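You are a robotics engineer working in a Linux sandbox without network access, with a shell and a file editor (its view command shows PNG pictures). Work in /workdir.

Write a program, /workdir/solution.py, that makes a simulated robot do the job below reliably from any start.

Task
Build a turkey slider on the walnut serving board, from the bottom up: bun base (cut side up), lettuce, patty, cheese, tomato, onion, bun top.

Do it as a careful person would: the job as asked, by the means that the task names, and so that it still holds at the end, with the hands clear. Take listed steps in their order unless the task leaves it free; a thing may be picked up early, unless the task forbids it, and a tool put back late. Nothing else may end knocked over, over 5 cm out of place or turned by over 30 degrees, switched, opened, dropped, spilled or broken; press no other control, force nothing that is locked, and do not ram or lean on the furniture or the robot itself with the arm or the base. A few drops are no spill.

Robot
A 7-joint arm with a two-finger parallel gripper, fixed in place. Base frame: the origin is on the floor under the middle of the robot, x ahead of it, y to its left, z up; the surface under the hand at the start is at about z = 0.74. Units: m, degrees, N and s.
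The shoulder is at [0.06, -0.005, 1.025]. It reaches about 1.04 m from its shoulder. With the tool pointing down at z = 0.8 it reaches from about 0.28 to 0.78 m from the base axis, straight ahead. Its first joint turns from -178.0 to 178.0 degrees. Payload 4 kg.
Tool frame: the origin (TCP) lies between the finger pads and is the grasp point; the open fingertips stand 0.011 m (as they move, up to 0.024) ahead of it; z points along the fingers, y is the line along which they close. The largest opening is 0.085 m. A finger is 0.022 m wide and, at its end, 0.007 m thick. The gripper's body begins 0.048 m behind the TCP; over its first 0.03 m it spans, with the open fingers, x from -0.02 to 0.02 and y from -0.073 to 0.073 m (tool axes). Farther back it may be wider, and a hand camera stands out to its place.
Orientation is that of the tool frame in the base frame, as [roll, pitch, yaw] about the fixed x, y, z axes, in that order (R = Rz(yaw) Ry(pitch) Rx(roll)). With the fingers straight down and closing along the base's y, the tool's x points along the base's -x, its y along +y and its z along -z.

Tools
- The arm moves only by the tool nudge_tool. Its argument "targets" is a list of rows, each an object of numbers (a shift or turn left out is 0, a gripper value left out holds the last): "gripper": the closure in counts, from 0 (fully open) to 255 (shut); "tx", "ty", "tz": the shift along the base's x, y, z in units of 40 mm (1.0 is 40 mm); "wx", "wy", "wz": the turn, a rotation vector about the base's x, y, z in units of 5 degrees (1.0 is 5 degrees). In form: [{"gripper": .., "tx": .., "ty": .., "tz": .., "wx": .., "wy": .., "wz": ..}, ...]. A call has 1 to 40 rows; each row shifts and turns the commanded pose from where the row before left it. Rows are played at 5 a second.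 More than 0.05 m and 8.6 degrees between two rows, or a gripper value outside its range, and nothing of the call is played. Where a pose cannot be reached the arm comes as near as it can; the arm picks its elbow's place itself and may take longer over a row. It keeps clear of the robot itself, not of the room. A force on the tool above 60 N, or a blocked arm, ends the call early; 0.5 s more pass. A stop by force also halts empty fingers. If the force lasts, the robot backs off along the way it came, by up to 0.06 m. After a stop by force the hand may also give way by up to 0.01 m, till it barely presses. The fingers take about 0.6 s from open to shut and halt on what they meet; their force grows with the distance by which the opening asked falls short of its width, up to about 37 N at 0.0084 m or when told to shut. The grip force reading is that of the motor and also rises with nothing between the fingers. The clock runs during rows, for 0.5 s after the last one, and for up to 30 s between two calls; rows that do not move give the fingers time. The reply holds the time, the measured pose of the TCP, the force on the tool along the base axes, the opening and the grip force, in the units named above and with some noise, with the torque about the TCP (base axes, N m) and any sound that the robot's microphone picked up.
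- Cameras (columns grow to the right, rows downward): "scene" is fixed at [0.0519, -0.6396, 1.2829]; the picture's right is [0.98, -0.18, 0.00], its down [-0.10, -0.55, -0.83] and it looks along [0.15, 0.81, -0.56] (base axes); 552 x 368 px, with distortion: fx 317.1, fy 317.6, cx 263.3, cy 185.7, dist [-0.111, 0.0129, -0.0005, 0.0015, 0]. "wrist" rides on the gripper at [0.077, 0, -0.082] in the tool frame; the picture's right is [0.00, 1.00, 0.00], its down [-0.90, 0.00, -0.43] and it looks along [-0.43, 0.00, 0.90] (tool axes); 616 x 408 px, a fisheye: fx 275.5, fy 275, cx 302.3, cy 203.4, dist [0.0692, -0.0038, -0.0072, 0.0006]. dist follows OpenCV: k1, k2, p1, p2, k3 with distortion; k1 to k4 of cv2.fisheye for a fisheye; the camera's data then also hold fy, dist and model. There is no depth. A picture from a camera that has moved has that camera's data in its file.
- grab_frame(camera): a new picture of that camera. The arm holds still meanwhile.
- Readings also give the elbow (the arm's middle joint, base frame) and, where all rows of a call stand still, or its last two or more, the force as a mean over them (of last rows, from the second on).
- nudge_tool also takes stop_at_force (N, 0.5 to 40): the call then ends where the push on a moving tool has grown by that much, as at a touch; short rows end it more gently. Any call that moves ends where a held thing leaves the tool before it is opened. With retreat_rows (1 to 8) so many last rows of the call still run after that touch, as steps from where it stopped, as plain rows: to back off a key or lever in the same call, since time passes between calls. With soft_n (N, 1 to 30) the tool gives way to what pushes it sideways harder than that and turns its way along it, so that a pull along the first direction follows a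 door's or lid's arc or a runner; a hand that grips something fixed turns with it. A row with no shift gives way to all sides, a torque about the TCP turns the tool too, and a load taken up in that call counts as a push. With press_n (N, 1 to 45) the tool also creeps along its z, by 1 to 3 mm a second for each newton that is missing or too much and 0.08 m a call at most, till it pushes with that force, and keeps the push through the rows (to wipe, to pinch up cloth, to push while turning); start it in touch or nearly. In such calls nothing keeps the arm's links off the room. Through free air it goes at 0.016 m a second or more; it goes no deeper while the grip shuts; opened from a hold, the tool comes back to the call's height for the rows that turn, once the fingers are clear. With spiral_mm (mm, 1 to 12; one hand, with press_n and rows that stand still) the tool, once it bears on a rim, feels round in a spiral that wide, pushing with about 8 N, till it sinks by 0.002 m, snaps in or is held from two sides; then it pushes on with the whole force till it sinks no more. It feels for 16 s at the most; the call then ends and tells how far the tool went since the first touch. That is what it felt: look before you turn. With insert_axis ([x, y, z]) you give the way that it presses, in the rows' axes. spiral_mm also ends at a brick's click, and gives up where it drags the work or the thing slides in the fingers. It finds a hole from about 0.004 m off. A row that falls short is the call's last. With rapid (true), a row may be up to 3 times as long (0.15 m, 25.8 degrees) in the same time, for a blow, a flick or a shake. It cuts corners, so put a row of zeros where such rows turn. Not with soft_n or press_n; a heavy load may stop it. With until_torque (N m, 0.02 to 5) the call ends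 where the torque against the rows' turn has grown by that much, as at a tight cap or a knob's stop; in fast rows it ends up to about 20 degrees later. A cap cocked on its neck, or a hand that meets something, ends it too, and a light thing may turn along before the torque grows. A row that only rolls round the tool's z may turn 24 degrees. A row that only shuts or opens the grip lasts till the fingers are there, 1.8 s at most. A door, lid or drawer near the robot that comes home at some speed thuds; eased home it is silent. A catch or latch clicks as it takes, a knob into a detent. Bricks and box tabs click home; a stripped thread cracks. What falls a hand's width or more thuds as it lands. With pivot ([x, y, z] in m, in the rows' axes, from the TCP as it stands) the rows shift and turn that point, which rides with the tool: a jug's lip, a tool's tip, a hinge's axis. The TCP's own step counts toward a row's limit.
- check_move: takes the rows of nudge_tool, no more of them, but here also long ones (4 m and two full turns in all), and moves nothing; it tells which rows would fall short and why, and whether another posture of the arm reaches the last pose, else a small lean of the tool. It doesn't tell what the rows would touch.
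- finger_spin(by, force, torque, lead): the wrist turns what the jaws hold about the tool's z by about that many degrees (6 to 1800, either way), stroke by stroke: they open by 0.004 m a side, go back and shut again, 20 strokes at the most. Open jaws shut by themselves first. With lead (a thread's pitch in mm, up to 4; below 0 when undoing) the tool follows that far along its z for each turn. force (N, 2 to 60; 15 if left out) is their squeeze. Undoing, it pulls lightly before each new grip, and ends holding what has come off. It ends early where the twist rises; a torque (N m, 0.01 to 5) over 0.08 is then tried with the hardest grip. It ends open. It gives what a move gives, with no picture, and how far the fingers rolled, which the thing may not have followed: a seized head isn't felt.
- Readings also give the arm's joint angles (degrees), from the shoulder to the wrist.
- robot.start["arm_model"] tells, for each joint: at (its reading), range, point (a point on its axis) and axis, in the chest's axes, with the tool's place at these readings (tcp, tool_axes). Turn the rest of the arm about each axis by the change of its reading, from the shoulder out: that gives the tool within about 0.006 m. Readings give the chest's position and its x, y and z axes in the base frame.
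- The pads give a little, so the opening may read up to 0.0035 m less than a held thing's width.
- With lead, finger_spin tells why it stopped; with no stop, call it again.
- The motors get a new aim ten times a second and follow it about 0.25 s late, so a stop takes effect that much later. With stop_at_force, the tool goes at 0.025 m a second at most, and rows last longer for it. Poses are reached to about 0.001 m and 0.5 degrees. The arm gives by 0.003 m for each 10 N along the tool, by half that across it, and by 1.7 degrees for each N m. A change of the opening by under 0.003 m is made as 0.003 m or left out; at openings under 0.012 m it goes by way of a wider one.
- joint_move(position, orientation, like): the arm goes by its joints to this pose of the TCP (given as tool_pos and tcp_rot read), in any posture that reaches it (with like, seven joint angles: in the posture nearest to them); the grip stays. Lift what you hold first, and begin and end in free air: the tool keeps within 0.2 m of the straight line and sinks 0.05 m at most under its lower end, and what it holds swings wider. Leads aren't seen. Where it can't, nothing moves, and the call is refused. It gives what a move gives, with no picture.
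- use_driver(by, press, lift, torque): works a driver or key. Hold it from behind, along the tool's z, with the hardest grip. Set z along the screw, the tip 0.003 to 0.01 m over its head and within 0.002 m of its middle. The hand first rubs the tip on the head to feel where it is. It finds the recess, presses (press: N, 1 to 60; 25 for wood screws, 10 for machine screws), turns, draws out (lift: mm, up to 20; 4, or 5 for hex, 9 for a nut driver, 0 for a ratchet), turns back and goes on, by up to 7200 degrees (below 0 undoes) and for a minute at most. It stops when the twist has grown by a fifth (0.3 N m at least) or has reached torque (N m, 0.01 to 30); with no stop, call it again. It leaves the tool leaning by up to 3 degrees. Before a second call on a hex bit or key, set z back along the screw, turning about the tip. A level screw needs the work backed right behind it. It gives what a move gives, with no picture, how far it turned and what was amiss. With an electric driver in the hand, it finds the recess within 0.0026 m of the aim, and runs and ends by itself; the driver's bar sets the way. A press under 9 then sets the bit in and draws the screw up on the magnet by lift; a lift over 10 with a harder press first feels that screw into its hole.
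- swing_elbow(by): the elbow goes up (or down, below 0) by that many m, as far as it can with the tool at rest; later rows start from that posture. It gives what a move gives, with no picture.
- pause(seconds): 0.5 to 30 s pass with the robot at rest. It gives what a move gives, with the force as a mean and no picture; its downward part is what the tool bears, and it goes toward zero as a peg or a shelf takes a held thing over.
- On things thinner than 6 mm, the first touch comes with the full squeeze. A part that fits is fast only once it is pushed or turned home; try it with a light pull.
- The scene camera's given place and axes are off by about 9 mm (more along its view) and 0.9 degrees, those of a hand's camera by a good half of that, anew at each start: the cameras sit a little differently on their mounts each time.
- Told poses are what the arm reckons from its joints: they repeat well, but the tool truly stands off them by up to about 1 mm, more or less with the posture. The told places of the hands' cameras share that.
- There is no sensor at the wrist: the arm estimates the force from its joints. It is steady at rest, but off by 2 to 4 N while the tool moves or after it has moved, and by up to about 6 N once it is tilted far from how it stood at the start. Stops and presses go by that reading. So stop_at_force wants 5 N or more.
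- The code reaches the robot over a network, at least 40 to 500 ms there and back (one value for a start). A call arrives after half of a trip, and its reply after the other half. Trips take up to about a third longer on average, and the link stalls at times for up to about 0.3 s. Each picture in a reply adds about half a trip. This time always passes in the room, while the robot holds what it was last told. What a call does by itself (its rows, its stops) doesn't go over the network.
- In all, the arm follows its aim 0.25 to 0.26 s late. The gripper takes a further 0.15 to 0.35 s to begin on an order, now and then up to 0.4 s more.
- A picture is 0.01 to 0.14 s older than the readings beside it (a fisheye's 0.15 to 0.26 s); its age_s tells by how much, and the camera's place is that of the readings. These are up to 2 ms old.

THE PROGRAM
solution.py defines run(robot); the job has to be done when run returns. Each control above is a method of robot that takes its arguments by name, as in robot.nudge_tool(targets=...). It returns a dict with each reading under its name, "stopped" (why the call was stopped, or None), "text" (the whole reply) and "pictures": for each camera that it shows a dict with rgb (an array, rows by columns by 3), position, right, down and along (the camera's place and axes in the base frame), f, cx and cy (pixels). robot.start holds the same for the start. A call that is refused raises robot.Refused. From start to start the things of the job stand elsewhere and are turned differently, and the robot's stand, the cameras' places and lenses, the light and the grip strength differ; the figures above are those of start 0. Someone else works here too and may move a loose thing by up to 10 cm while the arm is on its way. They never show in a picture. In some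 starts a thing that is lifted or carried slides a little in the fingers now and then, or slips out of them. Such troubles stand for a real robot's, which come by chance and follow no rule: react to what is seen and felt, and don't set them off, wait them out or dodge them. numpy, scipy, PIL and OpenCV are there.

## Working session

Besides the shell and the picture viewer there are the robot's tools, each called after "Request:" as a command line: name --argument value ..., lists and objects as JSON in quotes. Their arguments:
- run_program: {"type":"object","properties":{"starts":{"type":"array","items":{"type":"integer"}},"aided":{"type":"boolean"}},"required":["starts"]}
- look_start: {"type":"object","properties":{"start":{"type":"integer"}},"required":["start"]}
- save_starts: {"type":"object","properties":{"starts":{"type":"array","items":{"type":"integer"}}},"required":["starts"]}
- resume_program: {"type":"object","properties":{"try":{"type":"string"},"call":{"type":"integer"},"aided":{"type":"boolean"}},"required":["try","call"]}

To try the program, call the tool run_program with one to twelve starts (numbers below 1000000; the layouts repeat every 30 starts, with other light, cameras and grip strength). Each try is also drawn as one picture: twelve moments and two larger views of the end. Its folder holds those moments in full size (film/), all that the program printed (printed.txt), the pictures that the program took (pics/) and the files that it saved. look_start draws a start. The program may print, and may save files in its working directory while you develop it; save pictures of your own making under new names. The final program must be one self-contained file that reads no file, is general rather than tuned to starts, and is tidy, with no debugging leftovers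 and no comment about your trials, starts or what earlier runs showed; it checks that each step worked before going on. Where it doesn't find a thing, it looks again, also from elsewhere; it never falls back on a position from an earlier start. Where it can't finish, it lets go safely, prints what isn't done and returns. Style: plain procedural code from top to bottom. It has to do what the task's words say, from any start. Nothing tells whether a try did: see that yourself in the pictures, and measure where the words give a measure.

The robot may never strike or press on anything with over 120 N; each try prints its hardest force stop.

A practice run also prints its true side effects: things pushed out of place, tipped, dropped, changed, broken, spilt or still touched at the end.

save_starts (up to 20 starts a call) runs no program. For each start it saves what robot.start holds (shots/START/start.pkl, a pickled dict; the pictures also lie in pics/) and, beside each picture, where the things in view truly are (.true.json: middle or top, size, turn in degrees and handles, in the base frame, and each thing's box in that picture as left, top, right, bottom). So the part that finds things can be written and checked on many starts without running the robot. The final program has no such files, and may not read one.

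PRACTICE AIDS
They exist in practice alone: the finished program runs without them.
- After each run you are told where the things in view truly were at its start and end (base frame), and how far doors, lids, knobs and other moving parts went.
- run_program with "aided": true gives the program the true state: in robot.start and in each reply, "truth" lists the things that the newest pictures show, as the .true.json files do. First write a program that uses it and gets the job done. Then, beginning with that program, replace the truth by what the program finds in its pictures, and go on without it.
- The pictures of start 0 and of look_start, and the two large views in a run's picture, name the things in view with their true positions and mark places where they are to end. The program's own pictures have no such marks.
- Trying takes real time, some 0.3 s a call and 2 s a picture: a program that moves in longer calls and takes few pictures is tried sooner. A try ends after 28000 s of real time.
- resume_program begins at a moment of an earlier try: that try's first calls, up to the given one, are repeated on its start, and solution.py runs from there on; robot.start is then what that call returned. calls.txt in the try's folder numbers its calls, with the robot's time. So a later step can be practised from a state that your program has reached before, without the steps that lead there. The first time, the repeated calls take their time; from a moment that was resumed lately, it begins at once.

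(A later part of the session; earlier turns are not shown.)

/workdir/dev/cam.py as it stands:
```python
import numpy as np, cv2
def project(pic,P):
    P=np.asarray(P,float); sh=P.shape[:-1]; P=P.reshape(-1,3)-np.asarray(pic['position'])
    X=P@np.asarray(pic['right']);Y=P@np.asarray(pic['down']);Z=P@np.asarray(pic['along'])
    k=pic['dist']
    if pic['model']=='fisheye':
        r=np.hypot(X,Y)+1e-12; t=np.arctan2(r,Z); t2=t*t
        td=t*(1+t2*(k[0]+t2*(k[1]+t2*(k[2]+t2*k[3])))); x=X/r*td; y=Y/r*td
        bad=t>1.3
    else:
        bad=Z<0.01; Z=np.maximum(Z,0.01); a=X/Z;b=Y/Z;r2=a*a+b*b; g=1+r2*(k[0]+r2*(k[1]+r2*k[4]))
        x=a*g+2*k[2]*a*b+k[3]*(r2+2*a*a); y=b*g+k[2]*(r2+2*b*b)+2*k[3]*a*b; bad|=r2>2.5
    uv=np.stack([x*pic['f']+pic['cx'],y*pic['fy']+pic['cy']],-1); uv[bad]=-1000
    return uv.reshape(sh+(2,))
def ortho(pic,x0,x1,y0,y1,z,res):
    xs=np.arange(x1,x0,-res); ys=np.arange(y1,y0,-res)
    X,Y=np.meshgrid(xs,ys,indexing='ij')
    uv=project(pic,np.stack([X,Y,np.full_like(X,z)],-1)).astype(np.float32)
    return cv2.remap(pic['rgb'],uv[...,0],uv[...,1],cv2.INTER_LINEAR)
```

View /workdir/dev/s.png

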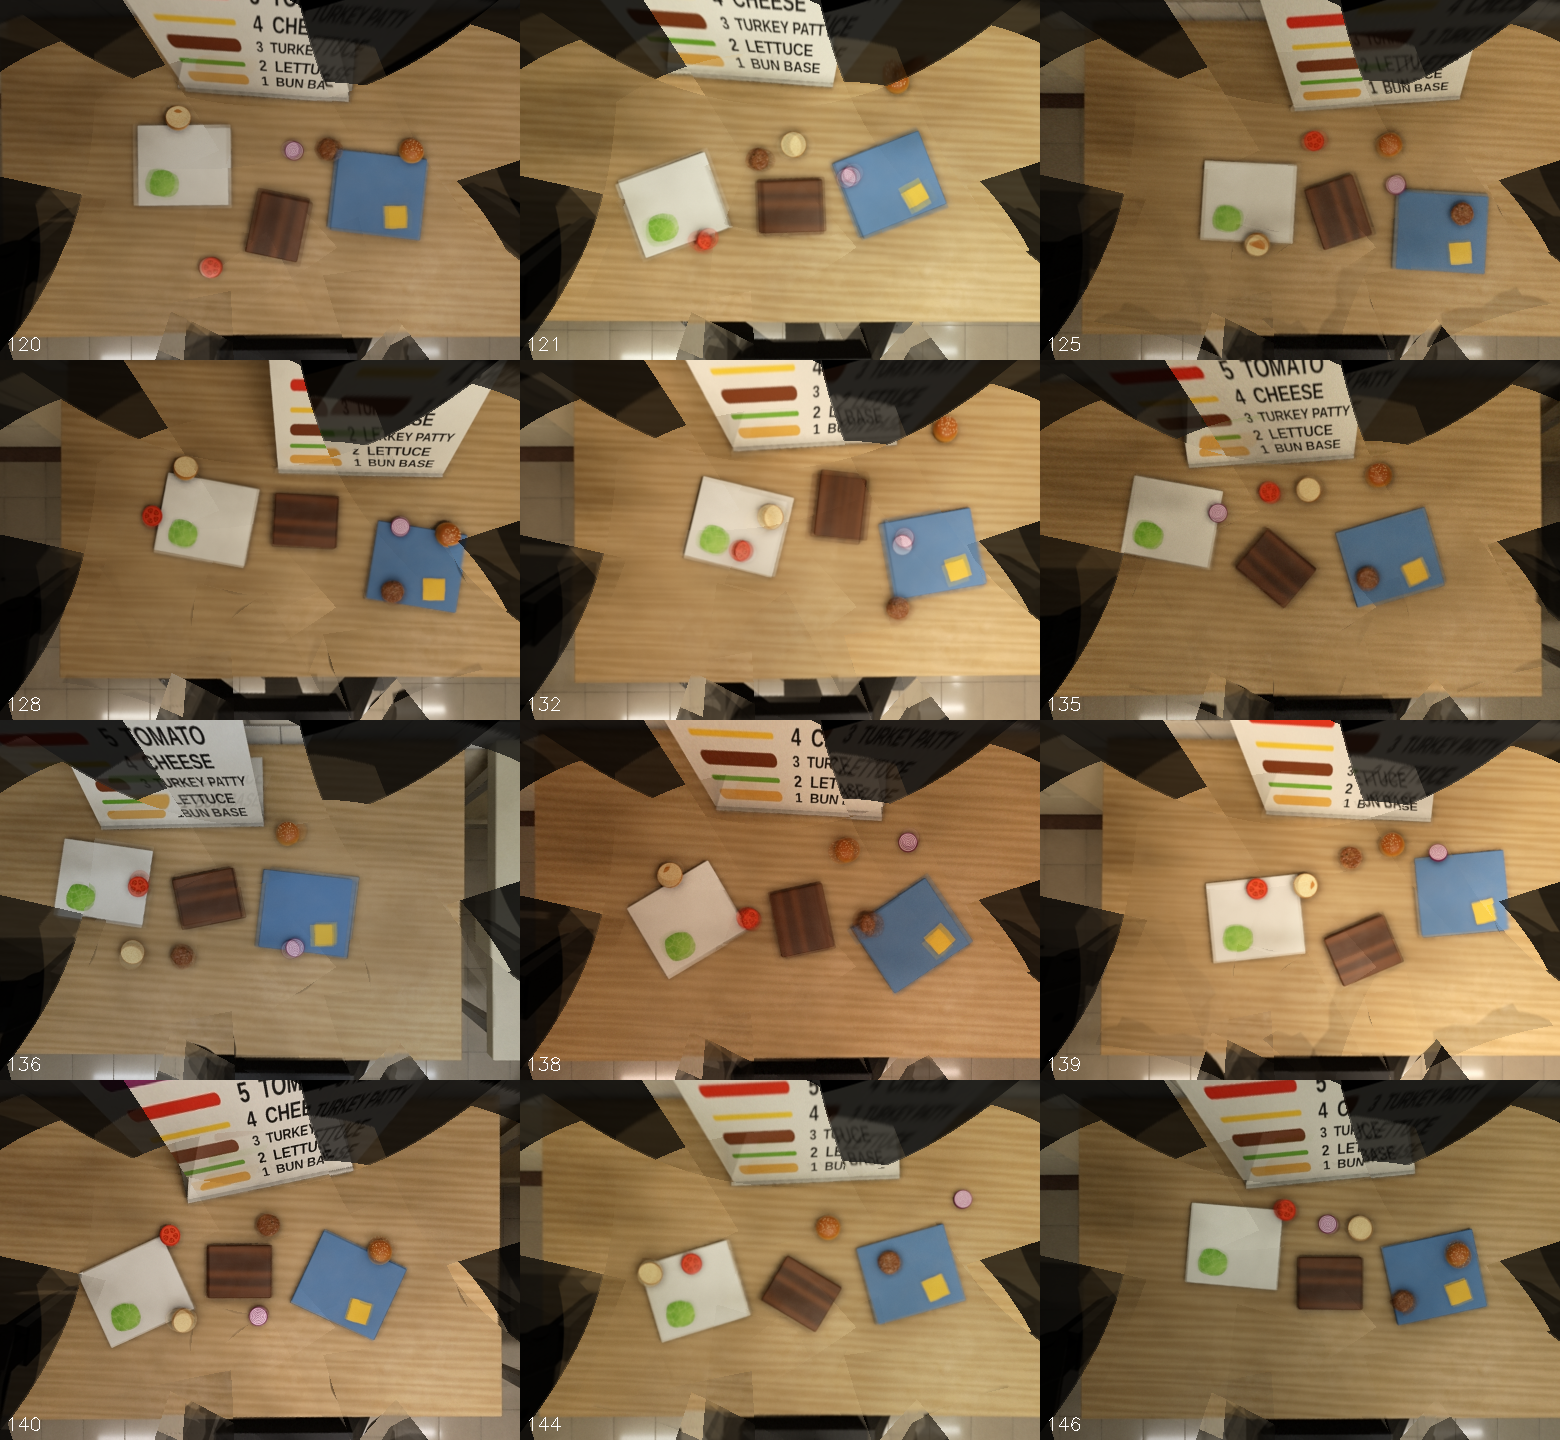

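```bash
mkdir -p /workdir/dev/src; cd /workdir; cat > dev/src/a_head.py <<'E'
"""Build a turkey slider on the walnut serving board, guided by the wrist camera.

A pose is a pair (position, axes): the TCP and a matrix whose columns are the tool's axes.
Lengths are in metres and angles in degrees.
"""
import itertools

import cv2
import numpy as np
from scipy.optimize import least_squares
from scipy.spatial.transform import Rotation

UP = np.array([0.0, 0.0, 1.0])
TABLE = 0.74
WORKSPACE = np.array([[0.24, -0.52], [0.98, 0.70]])

SHOULDER = np.array([0.06, -0.005, 1.025])
WRIST_TO_TCP = 0.31
WRIST_RANGE = (0.27, 0.722)
CAMERA = np.array([0.077, 0.0, -0.082])
FULL_OPENING = 0.085

# The layers from the bottom up. "grip" is the opening that holds one without denting it.
LAYERS = {
    "bun base": dict(radius=0.0296, height=0.017, grip=0.0522),
    "lettuce": dict(radius=0.031, height=0.0015, grip=0.0018),
    "patty": dict(radius=0.028, height=0.015, grip=0.051),
    "cheese": dict(radius=0.031, height=0.002, grip=0.003),
    "tomato": dict(radius=0.0257, height=0.009, grip=0.0479),
    "onion": dict(radius=0.0237, height=0.008, grip=0.0438),
    "bun top": dict(radius=0.0298, height=0.028, grip=0.0526),
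}
SHEETS = ("lettuce", "cheese")
BOARDS = {
    "walnut board": dict(size=(0.16, 0.13), height=0.016),
    "white board": dict(size=(0.23, 0.20), height=0.009),
    "blue board": dict(size=(0.23, 0.20), height=0.009),
}
TABLE_COLOUR = np.array([1.0, 0.806, 0.524])

# What the robot knows: its last reading, the camera's corrections and where things lie.
world = {}


def unit(vector):
    return vector / np.linalg.norm(vector, axis=-1, keepdims=True)


def heading(angle):
    """The level unit vector (or vectors) at this angle from the base's x axis."""
    angle = np.radians(angle)
    return np.stack([np.cos(angle), np.sin(angle), np.zeros_like(angle)], axis=-1)


def bearing(vector):
    return float(np.degrees(np.arctan2(vector[1], vector[0])))


def angle_between(a, b):
    return np.degrees(np.arccos(np.clip(a @ b, -1, 1)))


def turn(axis, angle):
    return Rotation.from_rotvec(np.asarray(axis) * angle, degrees=True).as_matrix()


def lean(normal):
    """The smallest rotation that takes the vertical to this normal."""
    axis = np.cross(UP, normal)
    return turn(axis / (np.linalg.norm(axis) + 1e-12), angle_between(normal, UP))


def tool_axes(yaw, pitch=0.0):
    """Fingers down and camera toward yaw; pitch swings the fingertips toward the camera's side."""
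    return turn(UP, yaw) @ turn([0, 1, 0], -pitch) @ np.diag([1.0, -1.0, -1.0])


def fingertip(opening):
    """How far the fingertips stand ahead of the TCP; they swing on a link as they close."""
    return np.sqrt(0.0575**2 - (opening / 2 - 0.0055) ** 2) - 0.033


def box_points(xs, ys, zs):
    return np.array(list(itertools.product(xs, ys, zs)))


def hand_parts(opening):
    """Points on the pads, knuckles, body and camera, in the tool frame."""
    tip, parts = fingertip(opening), []
    for side in (-1, 1):
        inner = side * opening / 2
        across = np.linspace(-0.011, 0.011, 5)
        parts.append(np.vstack([box_points(across, [inner, inner + side * thick], [tip - back])
                                for back, thick in ((0, 0.007), (0.018, 0.011), (0.038, 0.018))]))
        parts.append(box_points([-0.02, 0, 0.02], [inner - side * 0.006, inner + side * 0.032],
                                [tip - 0.042, -0.06]))
    parts.append(box_points([-0.038, 0.038], [-0.073, 0, 0.073], [-0.07, -0.15]))
    parts.append(box_points([0.06, 0.105], [-0.03, 0, 0.03], [-0.068, -0.125]))
    return parts
E
cat > dev/t1.py <<'E'
import pickle,numpy as np,cv2,glob,sys
sys.path.insert(0,'dev')
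from cam import *
exec(open('dev/src/a_head.py').read())
ims=[]
for f in ('120','121','138','136'):
    x=pickle.load(open(f'runs/013_start{f}/data.pkl','rb'))['D'][8]; p=x['pic']; im=np.clip(p['rgb']*1.8,0,255).astype(np.uint8)
    for part in hand_parts(0.085)[:4]:
        uv=project(p,x['pos']+part@x['R'].T); cv2.polylines(im,[cv2.convexHull(uv[uv[:,0]>-900].astype(np.int32))],True,(0,255,0))
    ims.append(im[200:])
cv2.imwrite('dev/s.png',np.vstack([np.hstack(ims[:2]),np.hstack(ims[2:])])[...,::-1])
print([round(fingertip(w),4) for w in (0,0.029,0.05,0.085)])
E
python3 dev/t1.py
```

```text
[np.float64(0.0242), np.float64(0.0238), np.float64(0.0211), np.float64(0.011)]
```

View /workdir/dev/s.png

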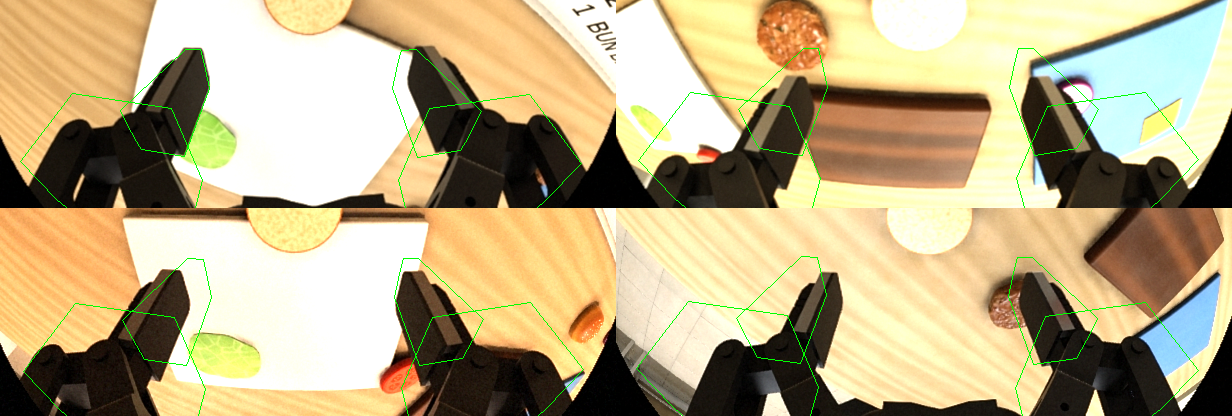

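```bash
cd /workdir; cat > dev/src/b_vision.py <<'E'


# ---------------------------------------------------------------- pictures

def camera_pose(view, mount=None):
    """The camera's place and its right, down and along axes, with the mount's error taken out."""
    mount = world["mount"] if mount is None else mount
    return (view["position"] + mount[:3] @ view["axes"],
            Rotation.from_rotvec(mount[3:]).as_matrix() @ view["axes"])


def project(view, points, mount=None):
    position, axes = camera_pose(view, mount)
    local = (points - position) @ axes.T
    sideways = np.linalg.norm(local[..., :2], axis=-1, keepdims=True) + 1e-9
    angle = np.arctan2(sideways, local[..., 2:])
    bent = angle * np.polyval([*view["dist"][::-1], 1], np.minimum(angle, 1.3) ** 2)
    return local[..., :2] / sideways * bent * view["focal"] + view["middle"]


def sample(image, pixels):
    pixels = pixels.astype(np.float32)
    return cv2.remap(image, pixels[..., 0], pixels[..., 1], cv2.INTER_LINEAR)


def plane(low, high, z, step):
    """A grid of points on a level plane; x runs along the rows and y down the columns."""
    x, y = np.meshgrid(np.arange(low[0], high[0], step), np.arange(low[1], high[1], step))
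    return np.dstack([x, y, np.full_like(x, z)])


def free_pixels(view, margin):
    """1 where the picture shows the room, 0 on the hand and outside the lens's circle."""
    rows, columns = view["raw"].shape[:2]
    free = np.zeros((rows, columns), np.uint8)
    cv2.circle(free, tuple(int(c) for c in view["middle"]), int(1.08 * view["focal"][0]), 1, -1)
    free[-25:] = 0
    position, axes = view["pose"]
    for part in hand_parts(view["opening"])[:4]:
        hull = cv2.convexHull(project(view, position + part @ axes.T).astype(np.int32))
        cv2.fillConvexPoly(free, hull, 0)
        cv2.polylines(free, [hull], True, 0, 2 * margin)
    return free.astype(np.float32)


def make_view(picture, pose, opening):
    view = dict(position=np.array(picture["position"]), pose=pose, opening=opening,
                axes=np.array([picture["right"], picture["down"], picture["along"]]),
                focal=np.array([picture["f"], picture["fy"]]), dist=np.array(picture["dist"]),
                middle=np.array([picture["cx"], picture["cy"]]),
                raw=cv2.GaussianBlur(picture["rgb"].astype(np.float32), (0, 0), 0.7))
    view["free"] = free_pixels(view, 4 if world["mount"].any() else 25)
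    return view


def table_pixels(view):
    """The colours that a view shows over the near part of the table."""
    pixels = project(view, plane((0.26, -0.4), (0.8, 0.55), TABLE, 0.01))
    return sample(view["raw"], pixels)[sample(view["free"], pixels) > 0.99] + 1


def white_balance(views):
    """Channel gains that give the table its known colour."""
    colours = np.vstack([table_pixels(view) for view in views])
    ratios = np.log(colours / colours[:, :1])
    wood = np.median(ratios, axis=0)
    for _ in range(3):
        wood = np.median(ratios[np.abs(ratios - wood).max(axis=1) < 0.2], axis=0)
    return (TABLE_COLOUR / np.exp(wood)).astype(np.float32)


def to_hsv(rgb):
    """Hue from -90 to 270, so that reds and purples lie together; saturation; value."""
    hue, saturation, value = cv2.split(cv2.cvtColor(rgb, cv2.COLOR_RGB2HSV))
    return (hue + 90) % 360 - 90, saturation, value


def develop(view):
    """Balance a view's colours and scale them so that the table has a value of 1."""
    hue, saturation, value = to_hsv((table_pixels(view) * world["gains"])[None])
    wood = (np.abs(hue - 35.5) < 3.5) & (saturation > 0.33)
    if wood.sum() > 20:
        world["exposure"] = float(np.median(value[wood]))
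    view["rgb"] = view["raw"] * world["gains"] / world["exposure"]
    view["hsv"] = to_hsv(view["rgb"])


def ramp(x, start, end):
    return np.clip((x - start) / (end - start), 0, 1)


def band(x, low, high, soft):
    return ramp(x, low - soft, low + soft) * ramp(x, high + soft, high - soft)


def likeness(view, name):
    """For each pixel, from 0 to 1, how well its colour suits this thing.

    Hue carries most of the weight, as shadows and glare hardly change it.
    """
    hue, saturation, value = view["hsv"]
    brown = band(hue, 17.5, 30.5, 1.5) * ramp(saturation, 0.2, 0.3) * ramp(value, 0.15, 0.25)
    chroma = saturation * value
    if name == "bun base":
        return band(hue, 38, 54, 1.5) * band(saturation, 0.27, 0.56, 0.04) * ramp(value, 0.7, 0.9)
    if name == "lettuce":
        return band(hue, 64, 115, 4) * ramp(saturation, 0.2, 0.35) * ramp(value, 0.2, 0.3)
    if name == "cheese":
        return band(hue, 39.5, 60, 1.5) * ramp(saturation, 0.45, 0.58) * ramp(value, 0.4, 0.6)
    if name == "tomato":
        return band(hue, 0, 17.5, 2) * ramp(saturation, 0.15, 0.3) * ramp(value, 0.25, 0.4)
    if name == "onion":
        return band(hue, -70, 4, 4) * ramp(saturation, 0.04, 0.1) * ramp(value, 0.2, 0.3)
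    if name in ("patty", "bun top"):
        return brown * ramp(chroma, 0.2, 0.4)
    if name == "walnut board":
        return brown
    if name == "blue board":
        return band(hue, 185, 240, 5) * ramp(saturation, 0.12, 0.22) * ramp(value, 0.25, 0.35)
    return ramp(saturation, 0.32, 0.24) * ramp(value, 0.55, 0.7) * band(hue, 20, 130, 5)


def overhead(views, name, grid):
    """The likeness to a thing on a level grid, blended from the views, and where they see it."""
    total, weights = 0, 0
    for view in views:
        pixels = project(view, grid)
        distance = np.linalg.norm(grid - view["position"], axis=-1)
        weight = sample(view["free"], pixels) / distance**6
        total = total + weight * sample(likeness(view, name), pixels)
        weights = weights + weight
    return (total / (weights + 1e-6)).astype(np.float32), weights > 0


def disc_mean(image, inner, outer):
    y, x = np.ogrid[-int(outer):int(outer) + 1, -int(outer):int(outer) + 1]
    kernel = ((np.hypot(x, y) >= inner) & (np.hypot(x, y) <= outer)).astype(np.float32)
    return cv2.filter2D(image, -1, kernel / kernel.sum())
E
cat > dev/off.py <<'E'
import pickle,numpy as np,cv2,glob,sys
for f in sorted(glob.glob('/workdir/dev/src/[a-d]_*.py')): exec(compile(open(f).read(),f,'exec'))
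np.set_printoptions(precision=1,suppress=True,linewidth=200)
NM={'bun base':'bun base','lettuce':'lettuce leaf','patty':'fried turkey patty','cheese':'cheese slice','tomato':'tomato slice','onion':'red onion slice','bun top':'bun top','walnut board':'walnut serving board','white board':'prep boardTrue','blue board':'prep boardFalse'}
def load(f):
    d=pickle.load(open(f,'rb')); world.clear(); world.update(mount=np.zeros(6),exposure=150.)
    V=[make_view(x['pic'],(x['pos'],x['R']),0.085) for x in d['D']]
    world['gains']=white_balance(V[:6])
    for v,x in zip(V,d['D']): develop(v); v['tag']=x['tag']
    return V,{k:d['T'][v] for k,v in NM.items()},d['T']['recipe card']
FILES=sorted(glob.glob('/workdir/runs/013_start*/data.pkl'))
E
cat > dev/t2.py <<'E'
exec(open('dev/off.py').read())
ims=[]
for f in FILES:
    V,T,card=load(f); g=plane(*WORKSPACE,0.752,0.002); line=f[-12:-9]+' '
    a=np.radians(card['yaw']); ax=np.array([np.cos(a),np.sin(a)]); nx=np.array([-ax[1],ax[0]]); d=g[...,:2]-card['centre'][:2]
    out=~((d@nx>-0.095)&(np.abs(d@ax)<0.23+(d@nx+0.09)*0.8))
    row=[]
    for n,L in LAYERS.items():
        m,seen=overhead(V[:6],n,g); r=L['radius']/0.002
        s=(disc_mean(m,0,r*0.8)-disc_mean(m,r*1.25,r*1.6))*out
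        near=np.linalg.norm(g[...,:2]-T[n]['centre'][:2],axis=-1)<0.04
        if n in('patty','bun top'):
            o=np.linalg.norm(g[...,:2]-T['patty' if n!='patty' else 'bun top']['centre'][:2],axis=-1)<0.04
        else: o=near
        line+='%s %.2f/%.2f '%(n,s[near].max(),s[~near&~o].max())
        if n in('bun base','patty'): row.append(m)
    row.append(overhead(V[:6],'white board',g)[0])
    print(line); ims.append(cv2.resize(np.dstack(row)[::-1,::-1].transpose(1,0,2),None,fx=0.8,fy=0.8))
cv2.imwrite('dev/s.png',255*np.vstack([np.hstack(ims[i:i+3]) for i in range(0,12,3)])[...,::-1])
E
time python3 dev/t2.py
```

```text
120 bun base 0.80/0.12 lettuce 0.91/0.19 patty 0.96/0.37 cheese 0.97/0.15 tomato 0.94/0.04 onion 0.98/0.01 bun top 0.97/0.36 
121 bun base 0.86/0.26 lettuce 0.90/0.11 patty 0.93/0.35 cheese 0.85/0.01 tomato 0.86/0.01 onion 0.84/0.00 bun top 0.59/0.33 
125 bun base 0.51/0.34 lettuce 0.95/0.21 patty 1.00/0.44 cheese 0.97/0.00 tomato 0.91/0.04 onion 0.97/0.02 bun top 0.99/0.42 
128 bun base 0.88/0.36 lettuce 0.98/0.10 patty 0.99/0.45 cheese 1.00/0.02 tomato 1.00/0.05 onion 1.00/0.02 bun top 0.98/0.43 
132 bun base 0.79/0.49 lettuce 0.96/0.24 patty 0.95/0.37 cheese 0.85/0.15 tomato 0.80/0.07 onion 0.77/0.01 bun top 1.00/0.37 
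135 bun base 0.97/0.17 lettuce 0.97/0.20 patty 0.96/0.35 cheese 0.97/0.01 tomato 0.95/0.05 onion 1.00/0.02 bun top 0.99/0.34 
136 bun base 0.94/0.60 lettuce 0.98/0.35 patty 0.96/0.33 cheese 0.93/0.10 tomato 0.97/0.06 onion 0.95/0.00 bun top 0.93/0.32 
138 bun base 0.75/0.18 lettuce 0.96/0.22 patty 0.77/0.37 cheese 0.94/0.07 tomato 0.97/0.04 onion 0.99/0.02 bun top 0.93/0.36 
139 bun base 0.82/0.47 lettuce 0.96/0.16 patty 0.97/0.48 cheese 0.86/0.05 tomato 1.00/0.07 onion 0.97/0.00 bun top 0.99/0.46 
140 bun base 0.91/0.18 lettuce 0.99/0.16 patty 0.99/0.40 cheese 0.99/0.03 tomato 1.00/0.04 onion 1.00/0.00 bun top 0.91/0.37 
144 bun base 0.97/0.31 lettuce 0.98/0.11 patty 0.99/0.41 cheese 0.92/0.00 tomato 1.00/0.08 onion 1.00/0.02 bun top 0.99/0.38 
146 bun base 0.97/0.09 lettuce 0.99/0.11 patty 0.97/0.37 cheese 0.99/0.01 tomato 0.98/0.04 onion 0.99/0.02 bun top 0.98/0.35 [ WARN:0@15.333] global loadsave.cpp:1063 imwrite_ Unsupported depth image for selected encoder is fallbacked to CV_8U.

real	0m15.503s
user	0m15.730s
sys	0m0.619s
```

View /workdir/dev/s.png

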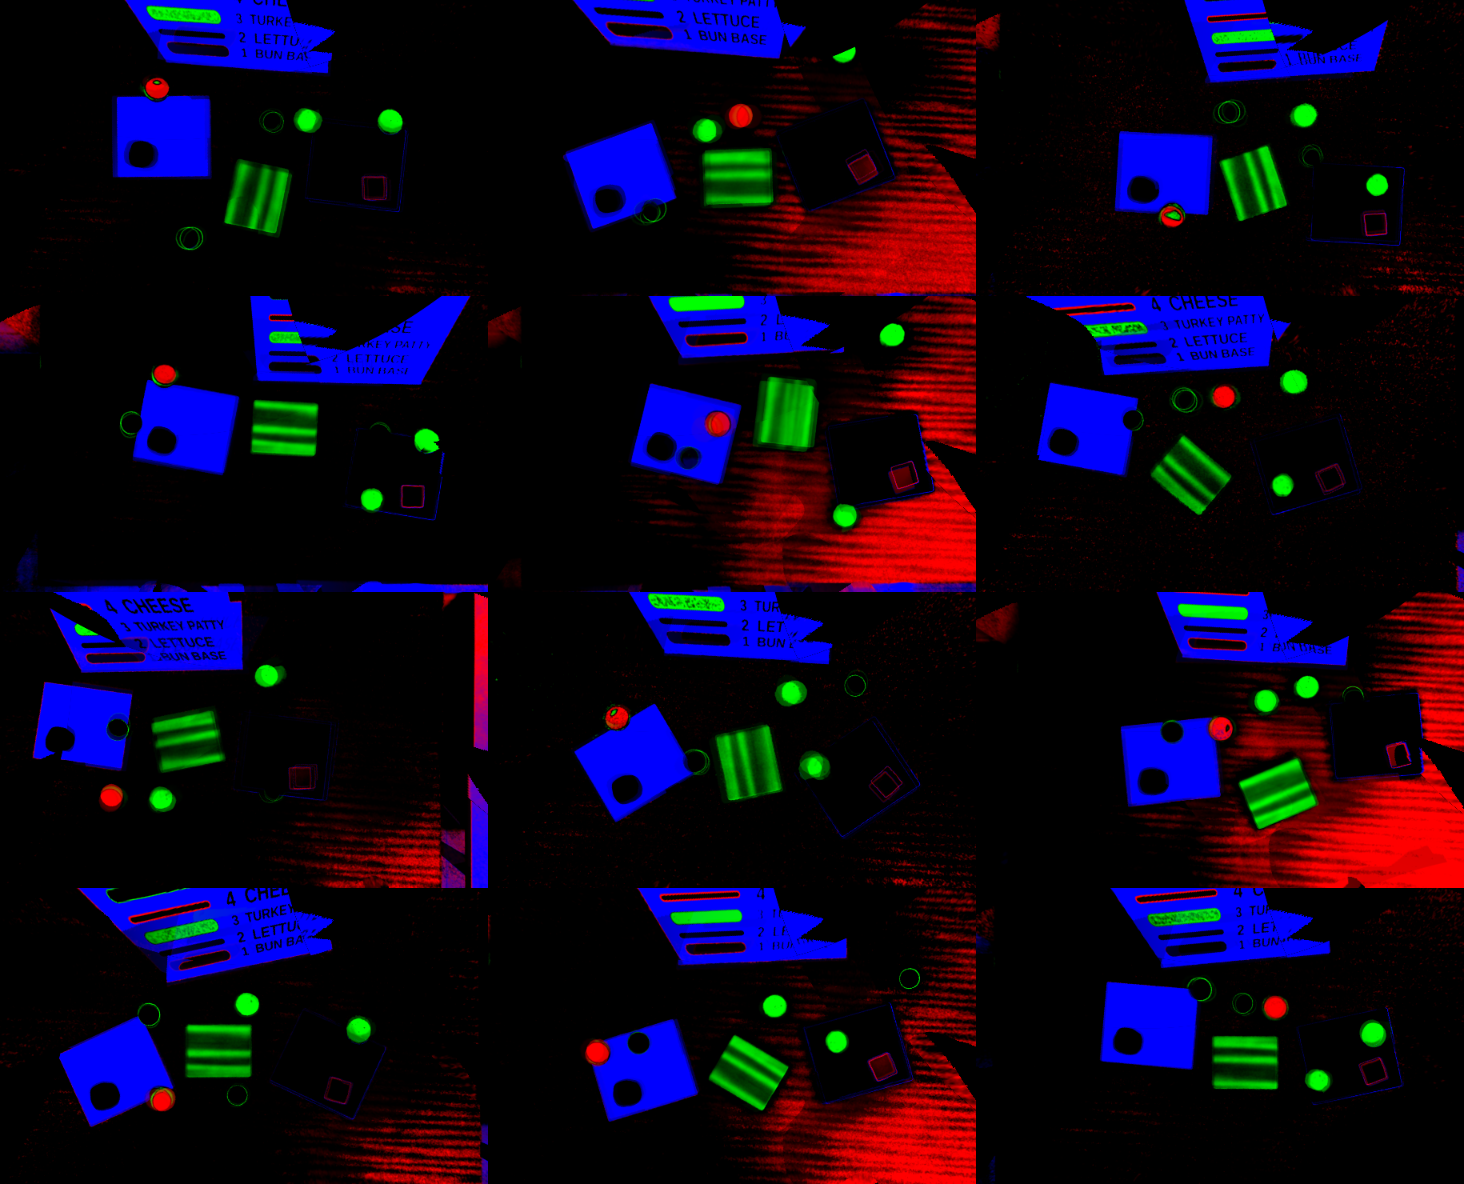

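```bash
cd /workdir; cat > dev/t3.py <<'E'
exec(open('dev/off.py').read())
ims=[]
def wood_hue(hsv):
    hue,sat,val=hsv
    wood=((np.abs(hue-39)<7)&(sat>0.28)&(sat<0.65)&(val>0.5)).astype(np.float32)
    keep=wood
    for _ in range(3):
        local=(cv2.blur(hue*keep,(121,121))+0.01*35.5)/(cv2.blur(keep,(121,121))+0.01)
        keep=wood*(hue<local+2)
    return local
for k in ('139','132','121','125'):
    V,T,card=load(f'runs/013_start{k}/data.pkl'); row=[]
    for i in (1,4,7):
        v=V[i]; h=v['hsv'][0]-wood_hue(v['hsv'])
        row.append(cv2.applyColorMap(np.clip(128+h*14,0,255).astype(np.uint8),cv2.COLORMAP_TURBO))
    ims.append(np.hstack(row))
    v=V[1]; h,s,val=v['hsv']; m=(np.abs(h-39)<7)&(s>0.28)&(v['free']>0); R=v['raw'][...,0]
    print(k,[(lo,round(float(np.median(h[m&(R>lo)&(R<lo+20)])),1)) for lo in range(115,255,20) if (m&(R>lo)&(R<lo+20)).sum()>50])
cv2.imwrite('dev/s.png',np.vstack(ims))
E
time python3 dev/t3.py
```

```text
139 [(115, 35.8), (135, 35.5), (155, 35.4), (175, 35.6), (195, 37.1), (215, 38.9), (235, 40.1)]
132 [(115, 35.4), (135, 35.1), (155, 35.3), (175, 37.6), (195, 39.3)]
121 [(115, 37.2), (135, 35.1), (155, 34.9), (175, 35.6), (195, 37.9), (215, 38.9)]
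125 [(115, 35.9), (135, 35.4), (155, 35.3), (175, 36.3), (195, 45.4)]
real	0m1.305s
user	0m1.144s
sys	0m0.352s
```

View /workdir/dev/s.png

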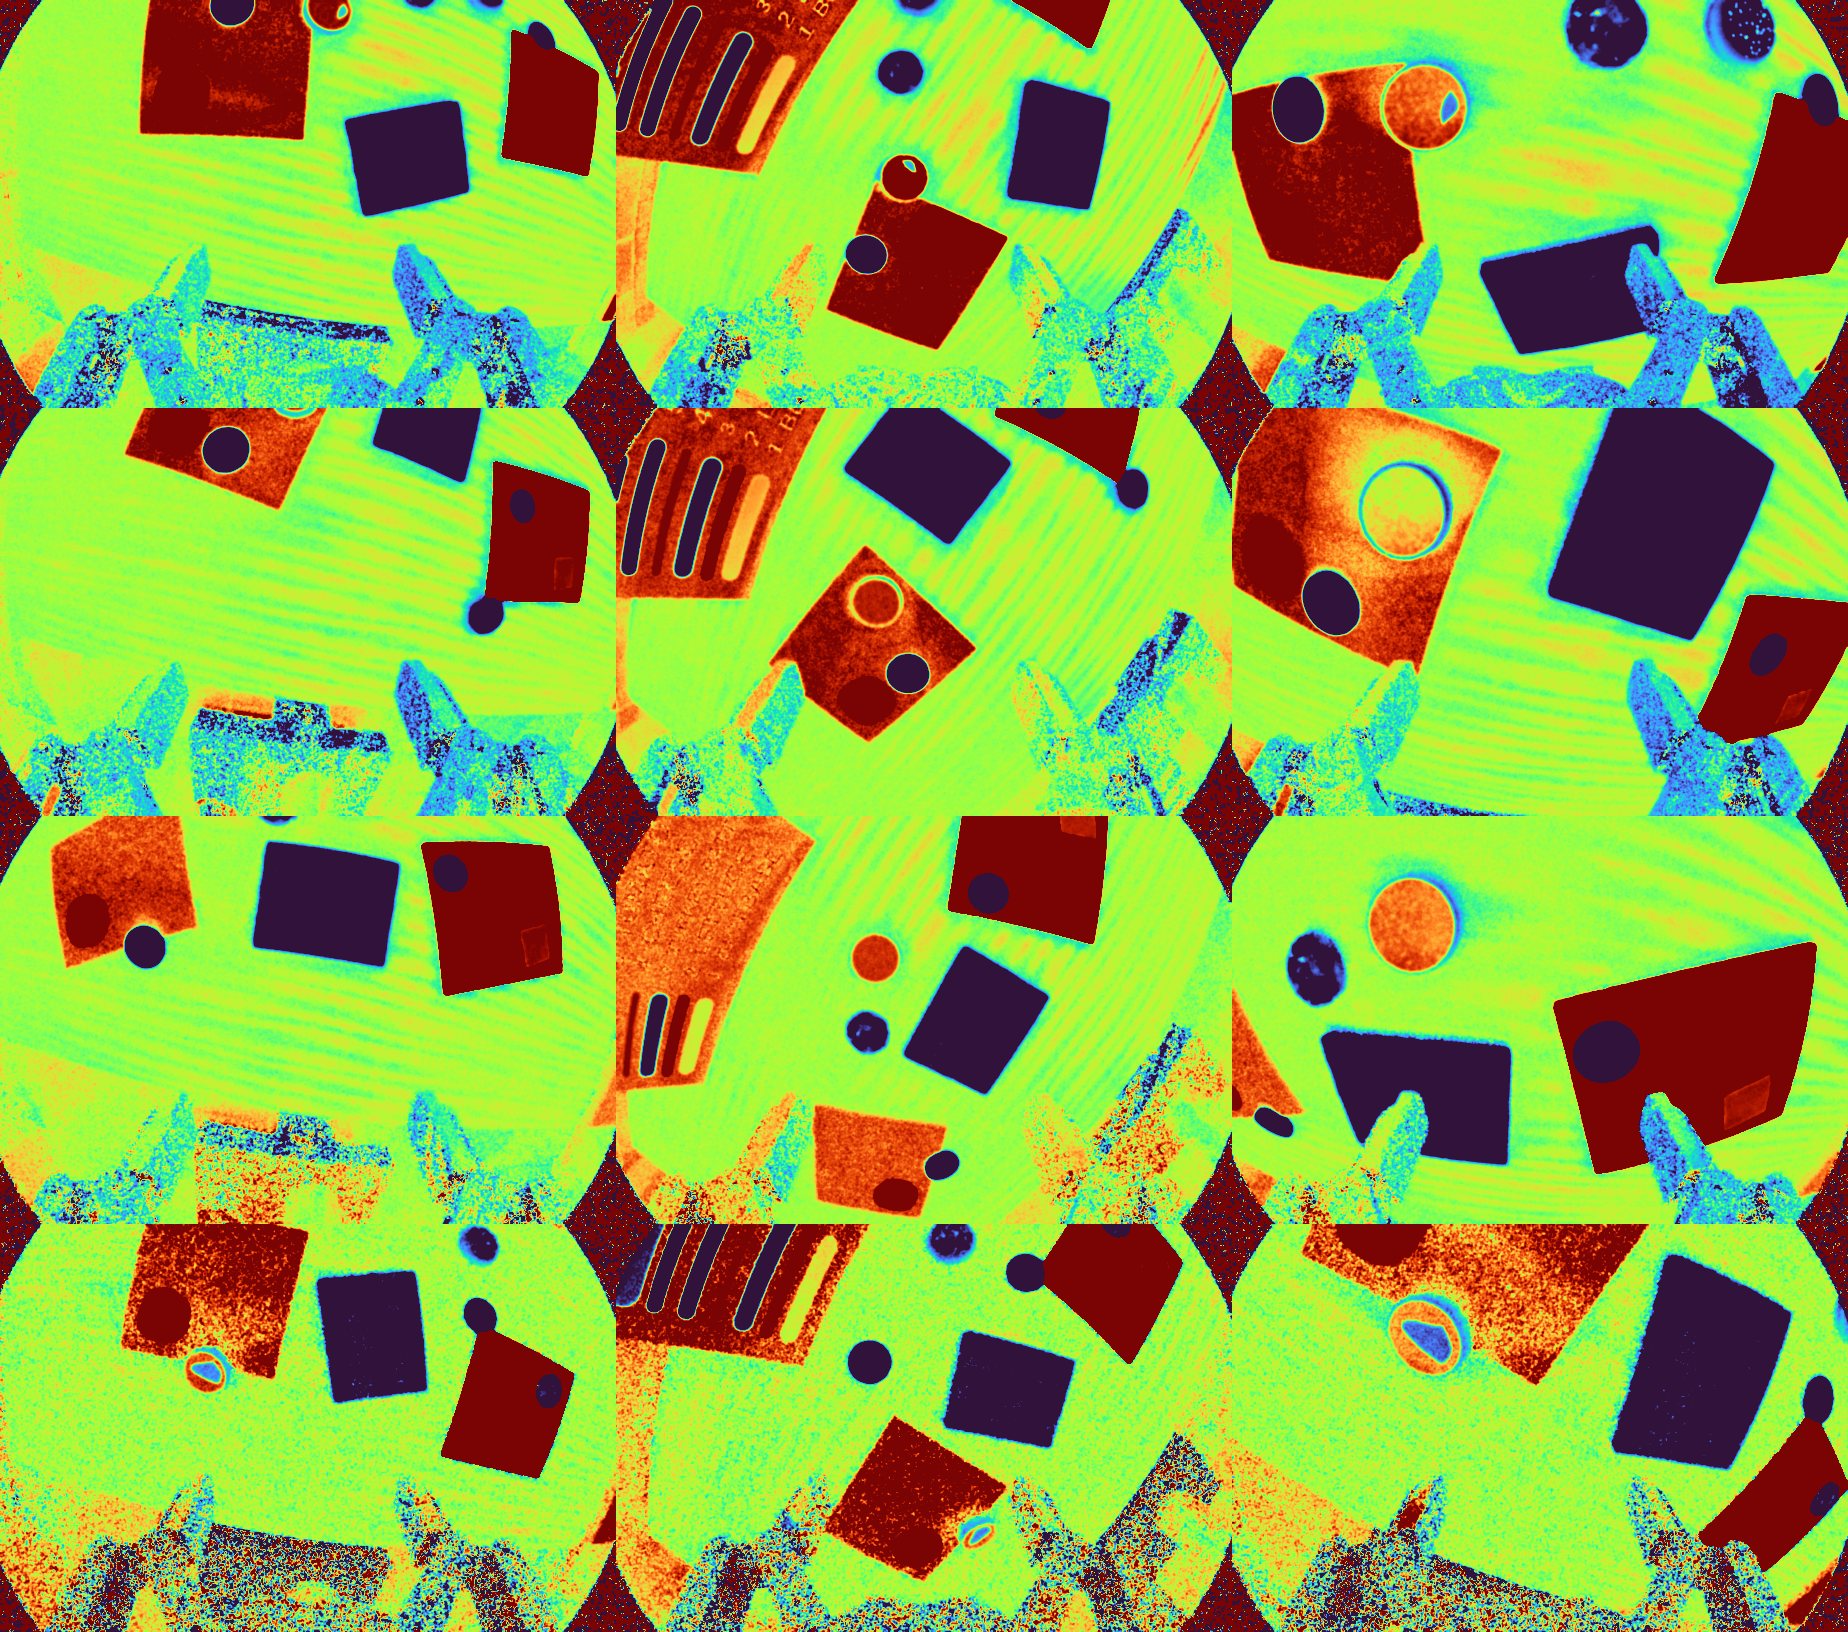

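```bash
cd /workdir; python3 - <<'E'
s=open('dev/src/b_vision.py').read()
s=s.replace('''    view["hsv"] = to_hsv(view["rgb"])
''','''    view["hsv"] = hue, saturation, value = to_hsv(view["rgb"])
    wood = (hue > 32) & (saturation > 0.28) & (saturation < 0.65) & (value > 0.5)
    view["wood hue"] = WOOD_HUE + 1
    for _ in range(3):
        weight = (wood & (hue < view["wood hue"] + 2)).astype(np.float32)
        view["wood hue"] = WOOD_HUE + (cv2.blur((hue - WOOD_HUE) * weight, (121, 121))
                                       / (cv2.blur(weight, (121, 121)) + 0.1))
''').replace("np.abs(hue - 35.5)","np.abs(hue - WOOD_HUE)").replace('''        return band(hue, 38, 54, 1.5) * band(saturation, 0.27, 0.56, 0.04) * ramp(value, 0.7, 0.9)
''','''        return (band(hue - view["wood hue"], 2.5, 20, 1.5) * band(saturation, 0.26, 0.56, 0.04)
                * ramp(value, 0.65, 0.85))
''')
open('dev/src/b_vision.py','w').write(s)
s=open('dev/src/a_head.py').read()
s=s.replace("TABLE_COLOUR = np.array([1.0, 0.806, 0.524])\n","TABLE_COLOUR = np.array([1.0, 0.806, 0.524])\nWOOD_HUE = 35.5\n")
open('dev/src/a_head.py','w').write(s)
E
cat > dev/src/c_find.py <<'E'


# ---------------------------------------------------------------- finding things

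def patch(views, name, centre, reach, step):
    """The convex outline of the largest patch of a thing's colour on the level through centre.

    Returns its corners and the share of it that is cut off from view, or None.
    """
    grid = plane(centre - reach, centre + reach, centre[2], step)
    match, seen = overhead(views, name, grid)
    mask = cv2.morphologyEx((match > 0.5).astype(np.uint8), cv2.MORPH_OPEN, np.ones((5, 5)))
    contours = cv2.findContours(mask, cv2.RETR_EXTERNAL, cv2.CHAIN_APPROX_NONE)[0]
    if not contours:
        return None
    contour = max(contours, key=cv2.contourArea)
    clear = cv2.erode(seen.astype(np.uint8), np.ones((5, 5)), borderValue=0)
    hull = cv2.convexHull(contour)[:, 0]
    return (grid[hull[:, 1], hull[:, 0], :2].astype(np.float32),
            1 - clear[contour[:, 0, 1], contour[:, 0, 0]].mean())


def centroid(outline):
    moments = cv2.moments(outline * 1000)
    return np.array([moments["m10"], moments["m01"]]) / max(moments["m00"], 1e-9) / 1000


def calibrate(views, marks):
    """Find the error of the camera's mount from the middles of things seen from several sides.

    marks maps each thing to its rough middle; only the sheets' heights are taken as known.
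    """
    sightings = []
    for view in views:
        for index, (name, mark) in enumerate(marks.items()):
            if angle_between(unit(view["position"] - mark), UP) > 45:
                continue
            found = patch([view], name, mark, 0.06, 0.0007)
            if found is None or found[1] > 0:
                continue
            if 0.75 < cv2.contourArea(found[0]) / (np.pi * LAYERS[name]["radius"] ** 2) < 1.45:
                middle = np.append(centroid(found[0]), mark[2])
                sightings.append((view, index, project(view, middle)))
    start = np.concatenate([np.zeros(6), *marks.values()])
    spread = np.concatenate([[0.006] * 3, [0.01] * 3,
                             *[[1, 1, 0.0005 if name in SHEETS else 0.01] for name in marks]])

    def errors(x):
        seen = [(project(view, x[6 + 3 * i:9 + 3 * i], x[:6]) - pixel) / 0.3
                for view, i, pixel in sightings]
        return np.concatenate([(x - start) / spread, *seen])

    result = least_squares(errors, start, loss="soft_l1", f_scale=1.5, x_scale=0.01)
    world["mount"] = result.x[:6]
    return len(sightings), np.median(np.abs(result.fun[len(start):])) * 0.3
E
cat > dev/t4.py <<'E'
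exec(open('dev/off.py').read())
M={}
for f in FILES:
    V,T,card=load(f)
    marks={n:np.array(T[n]['centre'])+[0.003,-0.003,0] for n in ('lettuce','cheese','tomato','onion')}
    for n in SHEETS: marks[n][2]=0.7505
    o=calibrate(V,marks); full=world['mount'].copy(); M[f]=full
    e=[]
    for n in SHEETS:
        v=[v for v in V if v['tag']==NM[n]][-1]; e.append((centroid(patch([v],n,marks[n],0.06,0.0007)[0])-T[n]['centre'][:2])*1000)
    world['mount']=np.zeros(6); o2=calibrate(V[:6],marks); sv=world['mount']
    e2=[]
    for n in SHEETS:
        v=[v for v in V if v['tag']==NM[n]][-1]; e2.append((centroid(patch([v],n,marks[n],0.06,0.0007)[0])-T[n]['centre'][:2])*1000)
    print(f[-12:-9],o[0],'%.2f'%o[1],full[:3]*1000,np.degrees(full[3:]),*e,'| survey',o2[0],(sv-full)[:3]*1000,np.degrees((sv-full)[3:]),*e2)
pickle.dump(M,open('dev/mounts.pkl','wb'))
E
time python3 dev/t4.py
```

```text
120 22 0.16 [-1.6  3.   7. ] [ 0.4  0.3 -0.5] [ 1.4 -0.2] [ 1.4 -0.8] | survey 11 [-0.8  1.2  0.7] [-0.2 -0.1 -0. ] [ 0.8 -0.1] [ 1.2 -0.1]
121 20 0.21 [ 1.6 -5.8 14.3] [-0.1  0.1  0. ] [ 0.8 -0.7] [ 0.3 -1.3] | survey 10 [ 0.7  0.  -0.7] [ 0.1  0.1 -0. ] [ 1.  -1.2] [-0.2 -1.7]
125 29 0.16 [-1.   0.1 -8.1] [ 0.2 -0.1  0.5] [0.8 0. ] [1.3 0. ] | survey 11 [ 2.  -1.1  1.4] [0.1 0.3 0.1] [ 2.1 -0.4] [ 1.1 -1.3]
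128 23 0.13 [ 2.8  0.8 -0.8] [0.1 0.  0. ] [ 0.7 -1.6] [-0.9 -0.1] | survey 8 [-0.7 -0.1 -0.3] [ 0.  -0.1 -0.1] [ 0.8 -1.3] [-0.4 -0.1]
132 19 0.14 [ 4.8  4.4 11.3] [-0.3 -0.4 -0.3] [-1.2 -0.1] [0.3 0.5] | survey 7 [ 0.4 -3.5 -2.9] [0.7 0.2 0.3] [0.  0.9] [ 1.8 -0.2]
135 29 0.12 [-4.6 -2.5 -3.7] [ 0.2  0.1 -0.8] [ 1.9 -0.2] [ 1.4 -0.4] | survey 10 [0.6 1.9 0.9] [-0.3  0.1  0. ] [ 1.3 -1.1] [ 0.3 -0.2]
136 20 0.16 [-5.7 -6.1 -5.4] [0.  0.3 0.1] [ 1.  -0.3] [ 1.  -0.1] | survey 7 [-2.1  1.7 -0.9] [-0.2 -0.3  0. ] [-0.6 -0.1] [-0.2  1.4]
138 20 0.18 [ 5.  -1.5 13.2] [ 0.4 -0.   0.1] [1.  0.4] [0.2 0.7] | survey 9 [-0.8  2.8  0.4] [-0.4 -0.1  0.1] [-0.5 -0.3] [-1.   1.9]
139 22 0.17 [-0.5  5.9 -5.2] [-0.6 -0.3  0.2] [-0.8 -1.3] [0.9 0.5] | survey 6 [-0.1 -6.   1.3] [ 0.5  0.1 -0.3] [3.1 1.3] [ 4.7 -2. ]
140 21 0.21 [ 4.6 -0.5  4. ] [ 0.1  0.1 -0.2] [ 0.9 -0.4] [ 0.8 -0.6] | survey 10 [0.6 1.3 0.5] [-0.2  0.1  0. ] [ 0.7 -1.1] [ 0.1 -0.6]
144 24 0.20 [-1.6 -1.9 -2.8] [ 0.6 -0.3  0.2] [ 0.2 -1. ] [-0.2  0.3] | survey 9 [1.1 1.9 0.8] [-0.3  0.2  0.1] [-0.2 -2. ] [-1.4  0.4]
146 28 0.26 [ 0.7 -2.7  1.9] [-0.3  0.  -0.2] [0.9 0.2] [ 0.9 -0.3] | survey 10 [ 1.8 -0.6 -0.7] [0.2 0.3 0.1] [ 1.3 -0.6] [ 0.4 -1.1]
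real	0m8.276s
user	0m8.062s
sys	0m0.463s
```

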